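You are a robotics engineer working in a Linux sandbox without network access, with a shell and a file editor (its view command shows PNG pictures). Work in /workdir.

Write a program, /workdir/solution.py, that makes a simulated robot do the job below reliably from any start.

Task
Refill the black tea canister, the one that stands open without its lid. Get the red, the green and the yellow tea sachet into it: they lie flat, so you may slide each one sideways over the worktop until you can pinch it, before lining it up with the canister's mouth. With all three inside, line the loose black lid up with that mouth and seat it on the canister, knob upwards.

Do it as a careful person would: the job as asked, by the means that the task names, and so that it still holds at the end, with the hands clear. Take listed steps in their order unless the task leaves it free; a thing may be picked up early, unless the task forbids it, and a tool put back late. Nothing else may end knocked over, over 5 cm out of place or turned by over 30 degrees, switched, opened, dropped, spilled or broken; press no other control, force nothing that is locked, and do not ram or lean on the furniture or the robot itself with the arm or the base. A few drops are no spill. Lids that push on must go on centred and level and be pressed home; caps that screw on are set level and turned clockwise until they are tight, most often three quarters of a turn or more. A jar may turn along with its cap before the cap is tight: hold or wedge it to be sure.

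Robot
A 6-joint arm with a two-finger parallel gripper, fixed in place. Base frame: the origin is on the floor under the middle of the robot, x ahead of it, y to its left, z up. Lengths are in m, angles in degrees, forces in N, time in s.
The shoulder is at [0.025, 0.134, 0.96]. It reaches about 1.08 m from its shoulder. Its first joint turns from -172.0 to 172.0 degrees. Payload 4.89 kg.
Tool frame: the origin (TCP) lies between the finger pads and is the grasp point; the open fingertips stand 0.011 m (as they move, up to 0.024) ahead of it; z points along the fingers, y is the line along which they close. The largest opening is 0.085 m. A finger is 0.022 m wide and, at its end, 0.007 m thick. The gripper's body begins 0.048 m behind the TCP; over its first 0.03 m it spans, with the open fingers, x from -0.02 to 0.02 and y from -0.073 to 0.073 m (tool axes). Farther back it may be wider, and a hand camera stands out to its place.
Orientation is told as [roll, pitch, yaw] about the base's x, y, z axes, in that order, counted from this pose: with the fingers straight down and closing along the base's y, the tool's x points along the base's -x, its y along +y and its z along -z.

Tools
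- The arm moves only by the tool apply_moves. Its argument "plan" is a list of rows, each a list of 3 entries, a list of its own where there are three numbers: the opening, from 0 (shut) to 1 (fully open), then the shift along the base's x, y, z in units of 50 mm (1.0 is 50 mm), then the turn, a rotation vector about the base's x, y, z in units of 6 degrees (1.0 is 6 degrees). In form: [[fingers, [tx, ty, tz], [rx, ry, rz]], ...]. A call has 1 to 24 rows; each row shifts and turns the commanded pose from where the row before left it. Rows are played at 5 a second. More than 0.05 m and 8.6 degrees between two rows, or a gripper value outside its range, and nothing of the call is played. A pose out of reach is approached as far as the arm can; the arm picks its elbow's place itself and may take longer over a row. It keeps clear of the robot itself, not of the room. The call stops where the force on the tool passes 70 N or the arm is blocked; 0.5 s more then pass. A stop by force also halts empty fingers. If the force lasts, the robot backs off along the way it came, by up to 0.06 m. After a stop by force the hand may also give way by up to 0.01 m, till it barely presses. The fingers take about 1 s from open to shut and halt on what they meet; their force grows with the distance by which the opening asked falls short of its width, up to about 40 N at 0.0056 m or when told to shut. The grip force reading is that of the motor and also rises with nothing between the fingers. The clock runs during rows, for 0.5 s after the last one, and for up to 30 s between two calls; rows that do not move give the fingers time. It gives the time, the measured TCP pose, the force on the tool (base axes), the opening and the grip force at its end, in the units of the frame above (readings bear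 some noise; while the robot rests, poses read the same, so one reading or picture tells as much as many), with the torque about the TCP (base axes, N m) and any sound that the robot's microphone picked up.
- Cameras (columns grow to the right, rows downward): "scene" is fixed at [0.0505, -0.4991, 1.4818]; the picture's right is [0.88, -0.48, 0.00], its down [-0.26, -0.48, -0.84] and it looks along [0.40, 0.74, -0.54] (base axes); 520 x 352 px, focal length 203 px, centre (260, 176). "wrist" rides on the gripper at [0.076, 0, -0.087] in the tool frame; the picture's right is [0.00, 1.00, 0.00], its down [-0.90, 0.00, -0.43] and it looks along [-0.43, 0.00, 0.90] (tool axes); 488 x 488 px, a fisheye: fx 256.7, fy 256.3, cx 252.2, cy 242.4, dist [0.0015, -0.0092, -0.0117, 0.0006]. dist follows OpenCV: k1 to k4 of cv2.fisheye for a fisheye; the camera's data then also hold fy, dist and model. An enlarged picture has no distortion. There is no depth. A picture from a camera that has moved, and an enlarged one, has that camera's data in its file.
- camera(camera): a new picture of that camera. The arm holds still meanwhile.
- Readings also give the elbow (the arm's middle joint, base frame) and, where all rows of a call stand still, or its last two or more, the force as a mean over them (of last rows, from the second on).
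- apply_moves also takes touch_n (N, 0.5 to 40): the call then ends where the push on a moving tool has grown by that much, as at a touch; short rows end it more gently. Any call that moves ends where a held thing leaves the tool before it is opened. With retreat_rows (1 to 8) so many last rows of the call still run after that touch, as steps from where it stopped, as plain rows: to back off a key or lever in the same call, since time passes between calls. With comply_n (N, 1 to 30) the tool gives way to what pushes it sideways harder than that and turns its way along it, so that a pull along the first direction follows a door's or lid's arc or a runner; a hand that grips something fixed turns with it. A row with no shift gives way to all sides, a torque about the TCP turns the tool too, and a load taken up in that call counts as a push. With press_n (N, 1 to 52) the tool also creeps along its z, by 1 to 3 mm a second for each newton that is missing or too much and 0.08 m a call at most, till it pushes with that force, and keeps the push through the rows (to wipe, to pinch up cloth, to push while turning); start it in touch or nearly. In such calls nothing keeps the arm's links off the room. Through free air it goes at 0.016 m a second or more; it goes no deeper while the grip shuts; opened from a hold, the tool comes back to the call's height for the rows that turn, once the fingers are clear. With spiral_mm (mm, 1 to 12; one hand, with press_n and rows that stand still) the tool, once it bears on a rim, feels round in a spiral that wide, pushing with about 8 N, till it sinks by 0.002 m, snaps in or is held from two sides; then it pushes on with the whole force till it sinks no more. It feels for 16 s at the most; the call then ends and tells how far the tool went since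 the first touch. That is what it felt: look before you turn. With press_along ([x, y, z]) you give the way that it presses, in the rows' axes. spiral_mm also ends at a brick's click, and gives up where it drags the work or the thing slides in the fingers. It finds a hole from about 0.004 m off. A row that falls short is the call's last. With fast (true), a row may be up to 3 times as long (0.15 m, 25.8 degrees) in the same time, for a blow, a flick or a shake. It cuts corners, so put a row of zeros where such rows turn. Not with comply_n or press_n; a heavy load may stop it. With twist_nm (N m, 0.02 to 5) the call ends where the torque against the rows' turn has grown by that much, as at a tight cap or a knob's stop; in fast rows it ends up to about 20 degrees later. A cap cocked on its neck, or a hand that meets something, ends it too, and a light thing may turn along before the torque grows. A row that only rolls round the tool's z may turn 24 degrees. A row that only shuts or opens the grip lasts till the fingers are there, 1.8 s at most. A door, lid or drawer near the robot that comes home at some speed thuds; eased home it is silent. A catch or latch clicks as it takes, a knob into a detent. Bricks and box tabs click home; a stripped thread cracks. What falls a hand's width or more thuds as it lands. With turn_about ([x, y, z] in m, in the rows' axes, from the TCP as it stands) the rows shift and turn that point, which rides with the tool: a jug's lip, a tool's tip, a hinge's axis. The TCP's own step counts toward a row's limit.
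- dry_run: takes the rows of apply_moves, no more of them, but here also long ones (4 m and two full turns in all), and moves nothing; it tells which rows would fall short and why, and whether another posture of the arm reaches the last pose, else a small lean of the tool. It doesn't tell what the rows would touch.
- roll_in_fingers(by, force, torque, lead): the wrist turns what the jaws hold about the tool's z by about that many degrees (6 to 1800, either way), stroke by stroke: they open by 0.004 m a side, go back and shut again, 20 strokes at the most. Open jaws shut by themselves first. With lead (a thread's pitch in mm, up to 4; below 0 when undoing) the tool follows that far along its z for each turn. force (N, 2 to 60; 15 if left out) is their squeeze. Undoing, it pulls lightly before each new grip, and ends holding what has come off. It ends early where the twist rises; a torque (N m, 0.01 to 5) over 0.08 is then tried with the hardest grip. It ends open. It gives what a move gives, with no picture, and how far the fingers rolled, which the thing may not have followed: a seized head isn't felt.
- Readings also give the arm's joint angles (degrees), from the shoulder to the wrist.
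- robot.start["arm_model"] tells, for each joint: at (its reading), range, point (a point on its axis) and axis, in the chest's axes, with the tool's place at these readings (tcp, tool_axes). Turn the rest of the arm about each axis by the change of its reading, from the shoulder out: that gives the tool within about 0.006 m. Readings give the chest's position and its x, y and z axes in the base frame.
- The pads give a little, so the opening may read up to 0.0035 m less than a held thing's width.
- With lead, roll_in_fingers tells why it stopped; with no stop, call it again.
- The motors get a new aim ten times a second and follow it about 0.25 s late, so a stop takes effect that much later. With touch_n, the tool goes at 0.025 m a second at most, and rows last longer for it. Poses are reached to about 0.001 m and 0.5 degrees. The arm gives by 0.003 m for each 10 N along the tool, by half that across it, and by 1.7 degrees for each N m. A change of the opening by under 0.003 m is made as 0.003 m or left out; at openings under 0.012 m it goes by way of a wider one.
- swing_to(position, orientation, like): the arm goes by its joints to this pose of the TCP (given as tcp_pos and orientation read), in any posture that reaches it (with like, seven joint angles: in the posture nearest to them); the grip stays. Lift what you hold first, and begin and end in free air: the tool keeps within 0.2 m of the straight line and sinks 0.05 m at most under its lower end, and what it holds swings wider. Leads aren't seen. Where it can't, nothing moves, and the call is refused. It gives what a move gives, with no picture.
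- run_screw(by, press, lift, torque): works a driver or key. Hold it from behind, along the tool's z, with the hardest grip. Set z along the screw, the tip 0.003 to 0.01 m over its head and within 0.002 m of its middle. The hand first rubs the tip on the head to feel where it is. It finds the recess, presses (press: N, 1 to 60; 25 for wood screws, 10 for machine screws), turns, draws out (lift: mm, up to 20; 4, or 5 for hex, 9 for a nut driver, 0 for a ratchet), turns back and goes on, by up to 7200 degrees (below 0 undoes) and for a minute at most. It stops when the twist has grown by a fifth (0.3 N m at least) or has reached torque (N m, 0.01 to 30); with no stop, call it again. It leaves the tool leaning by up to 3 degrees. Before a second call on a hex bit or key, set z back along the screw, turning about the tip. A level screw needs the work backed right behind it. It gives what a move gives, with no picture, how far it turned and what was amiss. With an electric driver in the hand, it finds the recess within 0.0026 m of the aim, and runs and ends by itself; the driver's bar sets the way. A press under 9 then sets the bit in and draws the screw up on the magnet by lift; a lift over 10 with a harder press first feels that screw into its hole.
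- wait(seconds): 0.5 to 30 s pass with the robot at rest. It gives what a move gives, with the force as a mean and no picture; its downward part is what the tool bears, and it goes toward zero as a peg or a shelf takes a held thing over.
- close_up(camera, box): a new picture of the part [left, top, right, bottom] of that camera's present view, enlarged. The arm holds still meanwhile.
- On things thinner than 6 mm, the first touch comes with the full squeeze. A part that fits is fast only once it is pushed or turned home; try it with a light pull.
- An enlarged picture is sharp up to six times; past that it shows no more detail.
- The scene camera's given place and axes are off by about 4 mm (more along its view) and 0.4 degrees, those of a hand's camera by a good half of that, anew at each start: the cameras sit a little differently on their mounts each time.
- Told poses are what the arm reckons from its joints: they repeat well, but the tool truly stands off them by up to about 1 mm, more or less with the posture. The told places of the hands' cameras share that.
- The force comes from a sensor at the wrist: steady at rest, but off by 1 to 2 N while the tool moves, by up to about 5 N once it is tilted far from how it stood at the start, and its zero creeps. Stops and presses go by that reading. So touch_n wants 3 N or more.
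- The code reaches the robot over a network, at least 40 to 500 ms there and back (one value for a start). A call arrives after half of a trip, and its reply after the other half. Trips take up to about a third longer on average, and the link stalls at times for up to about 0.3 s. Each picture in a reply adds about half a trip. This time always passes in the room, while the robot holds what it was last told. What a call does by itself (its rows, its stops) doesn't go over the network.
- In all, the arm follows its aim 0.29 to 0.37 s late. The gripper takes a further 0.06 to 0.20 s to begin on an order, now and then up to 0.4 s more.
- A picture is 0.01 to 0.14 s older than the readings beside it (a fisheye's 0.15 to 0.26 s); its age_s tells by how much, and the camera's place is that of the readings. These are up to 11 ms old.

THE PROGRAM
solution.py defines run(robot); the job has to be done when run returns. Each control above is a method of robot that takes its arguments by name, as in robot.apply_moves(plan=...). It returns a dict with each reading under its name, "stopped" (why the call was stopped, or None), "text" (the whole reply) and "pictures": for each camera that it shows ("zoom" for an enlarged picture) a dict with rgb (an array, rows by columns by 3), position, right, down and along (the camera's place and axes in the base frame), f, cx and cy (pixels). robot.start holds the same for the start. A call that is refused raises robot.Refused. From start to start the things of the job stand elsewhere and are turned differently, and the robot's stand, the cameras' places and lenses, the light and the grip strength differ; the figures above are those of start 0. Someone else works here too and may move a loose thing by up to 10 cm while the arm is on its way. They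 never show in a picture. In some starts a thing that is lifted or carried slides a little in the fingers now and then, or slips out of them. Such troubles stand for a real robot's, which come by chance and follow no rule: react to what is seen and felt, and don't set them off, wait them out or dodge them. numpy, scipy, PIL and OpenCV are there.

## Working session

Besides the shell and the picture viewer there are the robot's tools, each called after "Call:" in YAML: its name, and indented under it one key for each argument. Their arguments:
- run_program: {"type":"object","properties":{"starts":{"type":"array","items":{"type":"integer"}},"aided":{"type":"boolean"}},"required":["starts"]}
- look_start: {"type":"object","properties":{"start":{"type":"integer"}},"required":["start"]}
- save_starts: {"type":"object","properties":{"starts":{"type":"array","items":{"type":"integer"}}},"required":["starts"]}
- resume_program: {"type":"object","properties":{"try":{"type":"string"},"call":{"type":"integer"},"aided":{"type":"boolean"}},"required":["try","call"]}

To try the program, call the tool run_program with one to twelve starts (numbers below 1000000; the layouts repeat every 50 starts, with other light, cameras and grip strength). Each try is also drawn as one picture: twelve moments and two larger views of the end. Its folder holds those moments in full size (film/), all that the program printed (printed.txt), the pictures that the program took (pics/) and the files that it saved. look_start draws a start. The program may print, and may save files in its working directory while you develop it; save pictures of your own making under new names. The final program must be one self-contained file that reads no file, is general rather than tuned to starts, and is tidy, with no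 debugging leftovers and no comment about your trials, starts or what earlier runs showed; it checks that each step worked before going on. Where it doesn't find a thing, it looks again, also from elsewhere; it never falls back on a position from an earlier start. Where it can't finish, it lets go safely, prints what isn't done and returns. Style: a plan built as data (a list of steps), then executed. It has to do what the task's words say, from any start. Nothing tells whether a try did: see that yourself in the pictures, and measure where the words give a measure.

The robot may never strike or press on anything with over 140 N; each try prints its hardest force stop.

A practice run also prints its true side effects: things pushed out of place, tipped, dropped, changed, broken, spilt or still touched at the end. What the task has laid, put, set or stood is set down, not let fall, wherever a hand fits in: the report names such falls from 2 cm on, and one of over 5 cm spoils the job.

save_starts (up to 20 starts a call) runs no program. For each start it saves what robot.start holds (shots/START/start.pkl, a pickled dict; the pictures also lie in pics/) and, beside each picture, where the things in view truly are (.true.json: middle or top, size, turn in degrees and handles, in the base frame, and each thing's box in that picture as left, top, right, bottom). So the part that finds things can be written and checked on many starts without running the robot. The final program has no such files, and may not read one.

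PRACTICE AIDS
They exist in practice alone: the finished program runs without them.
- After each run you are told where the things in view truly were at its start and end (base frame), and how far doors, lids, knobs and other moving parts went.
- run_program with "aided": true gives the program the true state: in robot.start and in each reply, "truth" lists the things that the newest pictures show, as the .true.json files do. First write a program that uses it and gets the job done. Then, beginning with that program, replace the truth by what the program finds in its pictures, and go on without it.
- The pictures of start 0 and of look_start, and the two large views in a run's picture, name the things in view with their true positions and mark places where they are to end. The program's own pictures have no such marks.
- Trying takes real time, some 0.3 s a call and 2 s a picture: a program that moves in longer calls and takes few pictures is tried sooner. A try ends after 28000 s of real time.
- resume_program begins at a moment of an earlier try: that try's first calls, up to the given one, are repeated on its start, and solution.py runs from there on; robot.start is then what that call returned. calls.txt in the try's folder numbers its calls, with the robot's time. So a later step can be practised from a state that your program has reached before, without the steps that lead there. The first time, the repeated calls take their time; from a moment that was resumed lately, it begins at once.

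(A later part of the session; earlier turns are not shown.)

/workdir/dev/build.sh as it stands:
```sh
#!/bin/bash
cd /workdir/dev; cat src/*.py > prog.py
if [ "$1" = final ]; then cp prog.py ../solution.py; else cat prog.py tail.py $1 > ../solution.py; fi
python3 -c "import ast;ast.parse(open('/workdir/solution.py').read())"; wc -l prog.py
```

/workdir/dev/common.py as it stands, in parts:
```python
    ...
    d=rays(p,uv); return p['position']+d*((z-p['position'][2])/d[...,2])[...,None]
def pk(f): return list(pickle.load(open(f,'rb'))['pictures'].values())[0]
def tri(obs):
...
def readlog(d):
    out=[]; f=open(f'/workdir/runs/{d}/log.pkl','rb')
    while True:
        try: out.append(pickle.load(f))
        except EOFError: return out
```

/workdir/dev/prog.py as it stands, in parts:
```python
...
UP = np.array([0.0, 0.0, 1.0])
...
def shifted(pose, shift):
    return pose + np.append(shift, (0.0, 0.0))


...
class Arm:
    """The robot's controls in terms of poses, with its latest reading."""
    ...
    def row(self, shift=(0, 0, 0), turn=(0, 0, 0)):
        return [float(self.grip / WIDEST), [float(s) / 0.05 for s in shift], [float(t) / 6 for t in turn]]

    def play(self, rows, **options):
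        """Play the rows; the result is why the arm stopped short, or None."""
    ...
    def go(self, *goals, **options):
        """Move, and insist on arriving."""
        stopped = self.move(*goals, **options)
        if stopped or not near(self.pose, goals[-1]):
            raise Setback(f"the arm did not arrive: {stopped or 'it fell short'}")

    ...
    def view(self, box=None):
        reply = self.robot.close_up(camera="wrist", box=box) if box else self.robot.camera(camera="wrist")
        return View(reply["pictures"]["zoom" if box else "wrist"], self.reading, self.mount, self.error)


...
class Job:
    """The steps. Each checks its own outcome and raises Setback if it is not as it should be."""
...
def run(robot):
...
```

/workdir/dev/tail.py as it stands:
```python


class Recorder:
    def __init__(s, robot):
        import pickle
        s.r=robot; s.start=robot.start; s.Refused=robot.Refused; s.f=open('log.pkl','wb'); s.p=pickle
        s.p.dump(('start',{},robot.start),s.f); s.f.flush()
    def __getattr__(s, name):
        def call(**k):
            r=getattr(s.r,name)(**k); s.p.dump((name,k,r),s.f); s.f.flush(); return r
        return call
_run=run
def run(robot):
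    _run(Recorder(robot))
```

```bash
cd /workdir/dev; cat > show.py <<'E'
import sys
from common import *
L=readlog(sys.argv[1]); a=int(sys.argv[2]) if len(sys.argv)>2 else 0; b=int(sys.argv[3]) if len(sys.argv)>3 else 999
for i,(n,k,r) in enumerate(L):
    if not a<=i<=b: continue
    if 'tcp_pos' in r:
        print(i,r['clock'],len(k.get('plan',[])),{x[:6]:y for x,y in k.items() if x not in('plan','press_along')} or '',r['tcp_pos'],r['orientation'][1:],'F',r['force'][2],'op',r['opening'],r['grip_force'],(r.get('stopped') or '')[:int(sys.argv[4]) if len(sys.argv)>4 else 20])
    else: print(i,n)
E
python3 show.py 011_start0 8 34;  python3 show.py 011_start0 76; python3 show.py 011_start2 34
```

```text
8 camera
9 19.0 10  [0.545, 0.4939, 1.2361] [-15.0, 5.3] F -0.4 op 0.0851 0.0 
10 camera
11 27.9 19  [0.614, 0.3933, 1.1209] [0.1, -98.5] F 0.0 op 0.0851 0.0 
12 camera
13 30.4 5  [0.614, 0.3933, 1.1209] [0.0, -98.5] F 0.0 op 0.0752 0.0 
14 38.2 7 {'touch_': 6} [0.6134, 0.3956, 0.9544] [0.1, -98.5] F 0.3 op 0.0752 0.1 
15 camera
16 41.3 6  [0.6138, 0.3964, 0.9369] [0.0, -98.5] F 0.2 op 0.0752 0.0 
17 43.0 7 {'touch_': 4} [0.6142, 0.3963, 0.925] [0.0, -98.5] F 0.7 op 0.0752 0.8 stopped in row 6: th
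18 44.3 3  [0.6139, 0.3964, 0.93] [0.0, -98.5] F -0.3 op 0.0752 0.0 
19 46.7 5  [0.6139, 0.3964, 0.93] [0.1, -98.5] F -0.2 op 0.062 19.2 
20 48.6 6  [0.6141, 0.3962, 0.9599] [0.1, -98.5] F -0.6 op 0.062 18.5 
21 52.8 16  [0.735, 0.4265, 1.1203] [30.1, -105.0] F -1.6 op 0.062 18.8 
22 camera
23 55.8 9  [0.7594, 0.5171, 1.1057] [30.0, -105.0] F -1.1 op 0.062 19.1 
24 58.9 4 {'touch_': 4} [0.7595, 0.5168, 1.0558] [29.7, -105.3] F -0.8 op 0.062 18.9 
25 60.8 5  [0.7594, 0.5168, 1.0558] [29.7, -105.3] F -1.0 op 0.0693 0.0 
26 62.8 6  [0.7597, 0.5171, 1.1194] [30.1, -105.0] F -1.8 op 0.0693 0.0 
27 64.1 3  [0.7557, 0.5036, 1.1206] [30.1, -105.0] F -1.4 op 0.0693 0.0 
28 camera
29 68.5 16  [0.6473, 0.2442, 1.1196] [0.1, -27.6] F 0.0 op 0.0693 0.1 
30 camera
31 71.2 5  [0.6473, 0.2443, 1.1195] [0.1, -27.6] F 0.0 op 0.0752 0.1 
32 79.0 7 {'touch_': 6} [0.6479, 0.2438, 0.9546] [0.1, -27.6] F 0.6 op 0.0752 0.0 
33 camera
34 81.5 6  [0.6489, 0.2433, 0.9373] [0.1, -27.6] F 0.4 op 0.0752 0.1 
76 189.9 5  [0.9398, 0.2488, 0.9585] [29.8, -150.1] F -0.2 op 0.0376 39.8 
77 191.8 6  [0.9403, 0.2484, 0.9882] [29.8, -150.1] F -2.1 op 0.0376 40.1 
78 197.2 23  [0.6412, 0.4014, 1.1199] [30.1, -135.1] F -2.2 op 0.0376 40.1 
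79 camera
80 199.8 8  [0.6973, 0.459, 1.1193] [29.8, -134.7] F -2.1 op 0.0376 40.0 
81 camera
82 202.6 9  [0.7611, 0.5231, 1.1189] [29.7, -135.0] F -2.1 op 0.0376 39.7 
83 204.7 12 {'touch_': 5} [0.7602, 0.5225, 1.103] [29.8, -134.9] F -0.6 op 0.0376 40.0 stopped in row 7: th
84 211.6 10 {'press_': 12, 'spiral': 5} [0.7613, 0.5197, 1.0954] [30.6, -136.7] F 0.2 op 0.0376 39.5 stopped in row 10: i
85 214.3 10 {'press_': 15} [0.761, 0.5195, 1.0953] [31.2, -136.7] F 14.3 op 0.0376 39.8 
86 217.7 5  [0.7611, 0.5195, 1.0953] [31.1, -136.7] F -1.0 op 0.0581 0.2 
87 219.6 6  [0.7611, 0.5196, 1.1365] [30.7, -136.6] F -1.8 op 0.0581 0.1 
88 camera
89 222.4 5  [0.7611, 0.5196, 1.1365] [30.7, -136.6] F -1.8 op 0.0 28.9 
90 223.7 3  [0.7601, 0.5224, 1.1365] [30.7, -136.6] F -1.5 op 0.0 28.8 
91 225.6 8 {'touch_': 4} [0.7596, 0.5234, 1.1215] [30.7, -136.6] F -0.7 op 0.0 29.3 stopped in row 6: th
92 228.3 10 {'press_': 20} [0.7591, 0.5229, 1.1214] [31.9, -136.5] F 20.0 op 0.0 29.9 
93 229.6 3  [0.7596, 0.5232, 1.1216] [29.8, -136.6] F 5.5 op 0.0 30.4 
94 230.8 5 {'touch_': 4} [0.7596, 0.5232, 1.1216] [29.9, -136.6] F 0.2 op 0.0 29.2 stopped in row 3: th
95 232.1 3  [0.7606, 0.5228, 1.1613] [30.9, -136.5] F -1.9 op 0.0 28.5 
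96 235.0 5  [0.7606, 0.5227, 1.1614] [30.9, -136.6] F -1.8 op 0.0851 0.1 
97 240.6 24  [0.5896, 0.4016, 1.161] [7.2, -34.6] F 0.2 op 0.0851 0.1 
98 245.1 19  [0.7311, 0.3614, 1.2277] [-10.0, 40.5] F -0.2 op 0.0851 0.0 
99 camera
34 95.5 7 {'touch_': 6} [0.6485, 0.3999, 0.9547] [0.1, 23.8] F 0.1 op 0.0752 0.1 
35 camera
36 98.5 6  [0.6482, 0.4009, 0.936] [-0.1, 24.2] F 0.2 op 0.0752 0.0 
37 100.5 7 {'touch_': 4} [0.6479, 0.4007, 0.9238] [0.0, 23.7] F 0.8 op 0.0752 0.3 stopped in row 6: th
38 102.2 3  [0.6477, 0.4007, 0.9283] [0.0, 23.7] F -0.7 op 0.0752 0.0 
39 109.1 5  [0.6477, 0.4007, 0.9283] [0.0, 23.7] F -0.3 op 0.062 4.8 
```

View /workdir/runs/011_start0/film.png

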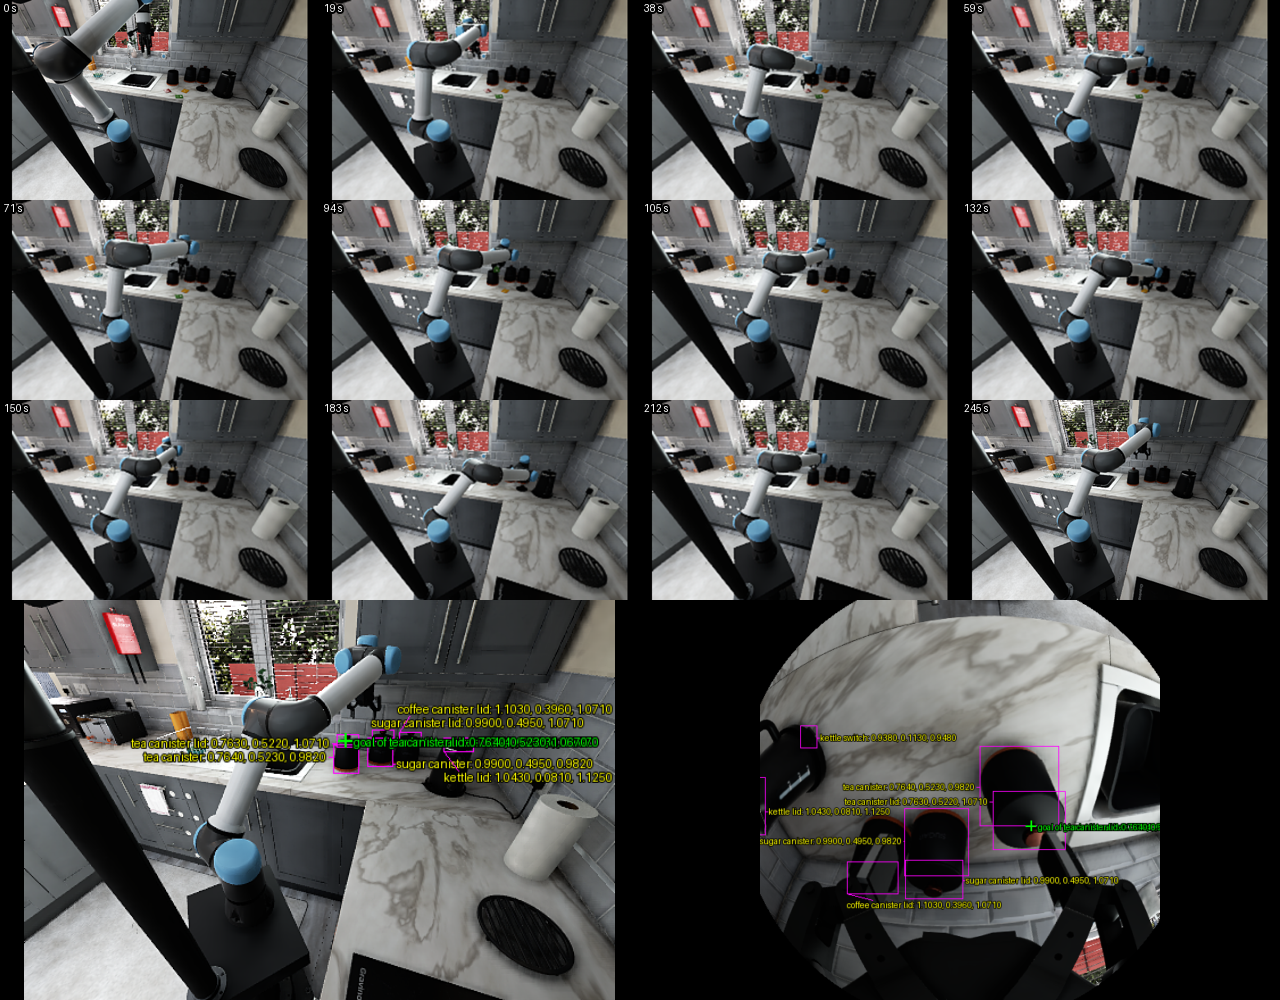

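```bash
cd /workdir/dev; ls -l --time-style=full-iso ../runs/011_start*/pics | awk '{print $7,$9}' | sed -n '3p;4p;30,34p;50,56p;$p'; python3 - <<'E'
from common import *
L=readlog('011_start2'); print(L[39][2]['text'][:700]); print([(i,l[2]['clock'],l[2]['opening'],l[2]['grip_force']) for i,l in enumerate(L) if 'opening' in l[2] and l[2]['grip_force']>3])
L=readlog('011_start0'); print(L[84][2]['stopped']); print([(i,l[2]['clock'],l[2]['opening'],l[2]['grip_force']) for i,l in enumerate(L) if 'opening' in l[2] and l[2]['grip_force']>3][:16])
E
cat > replay.py <<'E'
"""replay.py run [n]: feed a recorded run to the present source; prints measuring errors where truth was recorded"""
import sys,time
from common import readlog
exec(open('prog.py').read())
np.set_printoptions(precision=1,suppress=True,linewidth=200)
NM={'red':'black tea sachet','green':'green tea sachet','yellow':'camomile sachet','lid':'tea canister lid','canister':'tea canister'}
class End(BaseException): pass
class Fake:
    class Refused(Exception): pass
    def __init__(s,L): s.L=L; s.start=L[0][2]; s.i=0; s.truth={}
    def __getattr__(s,name):
        def call(**k):
            s.i+=1
            if s.i>=len(s.L) or s.L[s.i][0]!=name: raise End(f'end at {s.i} {name}')
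            r=s.L[s.i][2]
            if name=='camera': s.truth={t['name']:t for t in r.get('truth',[])}
            return r
        return call
def hooks(fake):
    ob,os_,ol=Job.measure_black,Job.measure_sachets,Job.measure_load
    def terr(name,p,view,dz):
        t=fake.truth.get(NM[name])
        if not t: return ''
        y=view.tool[1][:,1]; A=np.array([np.cross(UP,y)*-1,y,UP]).T
        return ((p+dz*UP-t['centre'])@A*1000)
    def mb(s,view,name):
        ob(s,view,name); print('  ',fake.i,name,terr(name,s.room.feet[name],view,0.024 if name=='lid' else 0.0725),round(LAST[0],2))
    def ms(s,view,c):
        os_(s,view,c); print('  ',fake.i,c,terr(c,s.room.sachets[c][0],view,0))
    def ml(s,view):
        b=s.held.frame[0]; ol(s,view); n=s.held.name; print('  ',fake.i,'held',n,terr(n,view.tool[0]+view.tool[1]@s.held.frame[0],view,0.024*(n=='lid')),'prior',terr(n,view.tool[0]+view.tool[1]@b,view,0.024*(n=='lid')),round(LAST[0],2))
    Job.measure_black,Job.measure_sachets,Job.measure_load=mb,ms,ml
    return lambda: (setattr(Job,'measure_black',ob),setattr(Job,'measure_sachets',os_),setattr(Job,'measure_load',ol))
LAST=[0]; _fo=fit_outline
def fit_outline(*a,**k):
    r=_fo(*a,**k); LAST[0]=r[1]; return r
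if __name__=='__main__':
  for d in sys.argv[1:]:
    print(d); f=Fake(readlog(d)); undo=hooks(f)
    try: run(f)
    except End as e: print(e)
    undo()
E
python3 replay.py 011_start0 011_start2
```

```text
00:00:00.000000000 000_scene.json
00:00:00.000000000 000_scene.png
00:00:00.000000000 053_wrist.png
00:00:00.000000000 061_wrist.json
00:00:00.000000000 061_wrist.png
00:00:00.000000000 065_wrist.json
00:00:00.000000000 065_wrist.png
00:00:00.000000000 113_wrist.png
00:00:00.000000000 126_wrist.json
00:00:00.000000000 126_wrist.png
 
 
 
00:00:00.000000000 000_scene.json
00:00:00.000000000 048_wrist.png
clock: 109.1
tcp_pos: [0.6477, 0.4007, 0.9283]
orientation: [0.1, 0.0, 23.7]
force: [-0.4, 0.6, -0.3]
mean force: [-0.3, 0.63, -0.39]
moment: [-0.08, -0.06, -0.01]
opening: 0.062
grip_force: 4.8
joint angles: [23.4, 33.4, 0.0, 78.2, 111.6, 89.9, -0.3]
elbow: [0.272, 0.0991, 1.315]
joints allow a turn about the tool's z of: [170.0, -170.0]
chest position: [0.0001, 0.0, 0.96]
chest axes: [[1.0, 0.0, 0.0], [0.0, 1.0, 0.0], [0.0, 0.0, 1.0]]
[(19, 52.1, 0.062, 20.2), (20, 54.4, 0.062, 19.7), (21, 60.6, 0.062, 20.1), (22, 62.0, 0.062, 20.0), (24, 65.7, 0.062, 20.1), (25, 69.0, 0.062, 20.3), (39, 109.1, 0.062, 4.8)]
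stopped in row 10: it sank and bears again, or is held from two sides; the commanded pose is now the measured one
[(19, 46.7, 0.062, 19.2), (20, 48.6, 0.062, 18.5), (21, 52.8, 0.062, 18.8), (23, 55.8, 0.062, 19.1), (24, 58.9, 0.062, 18.9), (37, 86.6, 0.062, 18.8), (38, 88.5, 0.062, 19.6), (39, 94.0, 0.062, 18.4), (41, 96.9, 0.062, 18.8), (42, 100.0, 0.062, 18.9), (56, 132.3, 0.062, 18.4), (57, 134.2, 0.062, 18.5), (58, 140.0, 0.062, 17.7), (59, 145.6, 0.062, 18.4), (60, 146.7, 0.062, 18.2), (62, 149.7, 0.062, 18.6)]
011_start0
the worktop is surveyed
   12 red [-0.5  0.5  0.5]
   15 red [0.2 0.7 0.5]
   22 held red [-1.2  0.9  0.3] prior [-0.6  1.  -0.2] 0.69
   22 canister [-0.8  0.5  0.5] 0.53
the red sachet is in the canister
   30 green [ 0.3 -0.8  0.5]
   33 green [ 0.9 -0.1  0.5]
   40 held green [-1.1  0.7  0.5] prior [-0.4  1.  -0.1] 0.67
   40 canister [-0.6  0.8  0.5] 0.58
the green sachet is in the canister
   49 yellow [-0.5 -1.8  0.5]
   52 yellow [ 0.2 -1.2  0.5]
   61 held yellow [-0.7 -0.3  1.4] prior [-0.5 -0.   0.4] 0.64
   61 canister [-2.3  0.5  0.5] 0.52
the yellow sachet is in the canister
   71 lid [-1.8  1.1 -0. ] 0.41
   74 lid [-1.1  0.7 -0. ] 0.6
   79 held lid [-0.6 -0.   1.1] prior [-0.8  0.3  0.4] 0.59
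   81 held lid [-0.6  0.3  0.6] prior [-0.8  0.2  0.5] 0.41
   81 canister [-2.   0.7  0.5] 0.53
the lid is seated
the hand is clear
011_start2
the worktop is surveyed
   12 red [-1.5 -1.3  0.5]
   15 red [-1.6 -0.8  0.5]
   23 held red [-0.9  0.2 -0.7] prior [-0.7  0.3  0.3] 0.69
   23 canister [0.8 0.4 0.5] 0.66
the red sachet is in the canister
   32 green [-1.7 -1.4  0.5]
   35 green [-1.2 -0.7  0.5]
Setback the green sachet is in the canister the fingers did not close on the green: they stand 0.0620 m apart
```

```bash
cd /workdir/dev; sed -n 36,42p ../runs/011_start2/calls.txt | cut -c1-200; cat > exp1.py <<'E'

def run(robot):
    arm=Arm.__new__(Arm); arm.robot,arm.reading,arm.grip=robot,robot.start,0.075
    def show(t): r=arm.reading; print(t,r['clock'],r['tcp_pos'],r['force'],r['opening'],r['grip_force'],[(x['name'],x['centre'],x['yaw']) for x in r.get('truth',[]) if 'green' in x['name']])
    show('start'); arm.grip=0.0585
    for i in range(6):
        arm.play([arm.row()]); show('row')
    arm.go(shifted(arm.pose,0.03*UP)); show('up')
E
./build.sh exp1.py
```

```text
36 98.5 s apply_moves
37 100.5 s apply_moves
38 102.2 s apply_moves
39 109.1 s apply_moves
1069 prog.py
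```

Call:
resume_program:
  try: "runs/011_start2"
  call: 38
  aided: true

```text
start 2: the program ran to its end; ended at 116 s after 7 calls; force stops 0; side effects: green tea sachet is still touched; picture: runs/012_start2/film.png
truly, at the start (base frame, m): black tea sachet middle [0.55, 0.488, 0.912], turned -87.0 degrees; tea canister middle [0.752, 0.599, 0.982], turned -175.0 degrees; green tea sachet middle [0.649, 0.402, 0.912], turned 114.0 degrees; camomile sachet middle [0.862, 0.406, 0.912], turned -37.0 degrees; tea canister lid middle [0.774, 0.28, 0.934], turned 43.0 degrees
truly, at the end (base frame, m): black tea sachet middle [0.752, 0.599, 0.916], turned 168.0 degrees; tea canister middle [0.752, 0.599, 0.982], turned -175.0 degrees; green tea sachet middle [0.649, 0.401, 0.943], turned 114.0 degrees; camomile sachet middle [0.862, 0.406, 0.912], turned -37.0 degrees; tea canister lid middle [0.774, 0.28, 0.934], turned 43.0 degrees; sugar canister middle [1.025, 0.531, 0.982], turned -45.0 degrees; sugar canister lid middle [1.025, 0.531, 1.071], turned -45.0 degrees; kettle switch middle [0.973, 0.148, 0.948], turned to 0.0 degrees (shut 0.0, open 14.0); dishwasher power button middle [0.54, 0.029, 0.771], slid to -0.0 (shut 0.0, open 0.002)
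truly, parts that move: dishwasher program dial turns from 0 (shut) to 240 (open) degrees: -0 at the start, -0 to -0 on the way, -0 at the end; kettle switch turns from 0 (shut) to 14 (open) degrees: 0 at the start, 0 to 0 on the way, 0 at the end; kettle lid turns from 0 (shut) to 82 (open) degrees: -0 at the start, -0 to -0 on the way, -0 at the end; right sink cupboard door turns from 0 (shut) to 95 (open) degrees: 0 at the start, 0 to 0 on the way, 0 at the end; dishwasher power button slides from 0 (shut) to 2 (open) mm: -0 at the start, -0 to -0 on the way, -0 at the end
start 102.2 [0.6479, 0.4008, 0.9285] [-0.1, 0.5, -0.7] 0.0752 0.0 [('green tea sachet', [0.649, 0.402, 0.912], 114.0)]
row 108.3 [0.6479, 0.4008, 0.9285] [-0.5, 0.7, -0.3] 0.062 5.0 [('green tea sachet', [0.649, 0.401, 0.913], 114.0)]
row 109.5 [0.6479, 0.4008, 0.9285] [-0.1, 0.6, -0.2] 0.062 5.6 [('green tea sachet', [0.649, 0.401, 0.913], 114.0)]
row 110.6 [0.6479, 0.4008, 0.9285] [-0.4, 0.5, -0.3] 0.062 5.4 [('green tea sachet', [0.649, 0.401, 0.913], 114.0)]
row 111.9 [0.6479, 0.4008, 0.9285] [-0.4, 0.8, -0.2] 0.062 5.4 [('green tea sachet', [0.649, 0.401, 0.913], 114.0)]
row 113.1 [0.6479, 0.4008, 0.9285] [-0.3, 0.7, -0.4] 0.062 5.1 [('green tea sachet', [0.649, 0.401, 0.913], 114.0)]
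row 114.3 [0.6479, 0.4008, 0.9285] [-0.2, 0.8, -0.4] 0.062 5.1 [('green tea sachet', [0.649, 0.401, 0.913], 114.0)]
up 115.8 [0.6478, 0.4006, 0.9585] [-0.6, 0.6, -0.3] 0.062 5.5 [('green tea sachet', [0.649, 0.401, 0.943], 114.0)]
```

```bash
cd /workdir/dev; rm -f a.png; cat > pics.py <<'E'
"""pics.py cols size gamma run:idx,idx ..."""
import sys
from common import *
cols,size,gam=int(sys.argv[1]),int(sys.argv[2]),float(sys.argv[3]); ims=[]
for a in sys.argv[4:]:
    d,ix=a.split(':'); L=readlog(d); P=[i for i,l in enumerate(L) if l[0] in('camera','close_up')]
    for i in (P if ix=='all' else P[int(ix[:-1]):] if ix.endswith('+') else [min(P,key=lambda j:abs(j-int(x))) for x in ix.split(',')]):
        im=list(L[i][2]['pictures'].values())[0]['rgb'][...,::-1]; im=cv2.resize(im,(size,size),interpolation=cv2.INTER_AREA if size<488 else cv2.INTER_CUBIC)
        im=(255*(im/255.)**gam).astype(np.uint8).copy(); cv2.putText(im,f'{d[9:]}:{i}',(3,14),0,0.5,(0,255,255),1); ims.append(im)
while len(ims)%cols: ims.append(np.zeros_like(ims[0]))
cv2.imwrite('a.png',np.vstack([np.hstack(ims[i:i+cols]) for i in range(0,len(ims),cols)]))
E
python3 pics.py 4 440 0.6 011_start0:15,22,28,46,67,74,79,81,88 011_start2:23,30,35
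```

```text
(no output)
```

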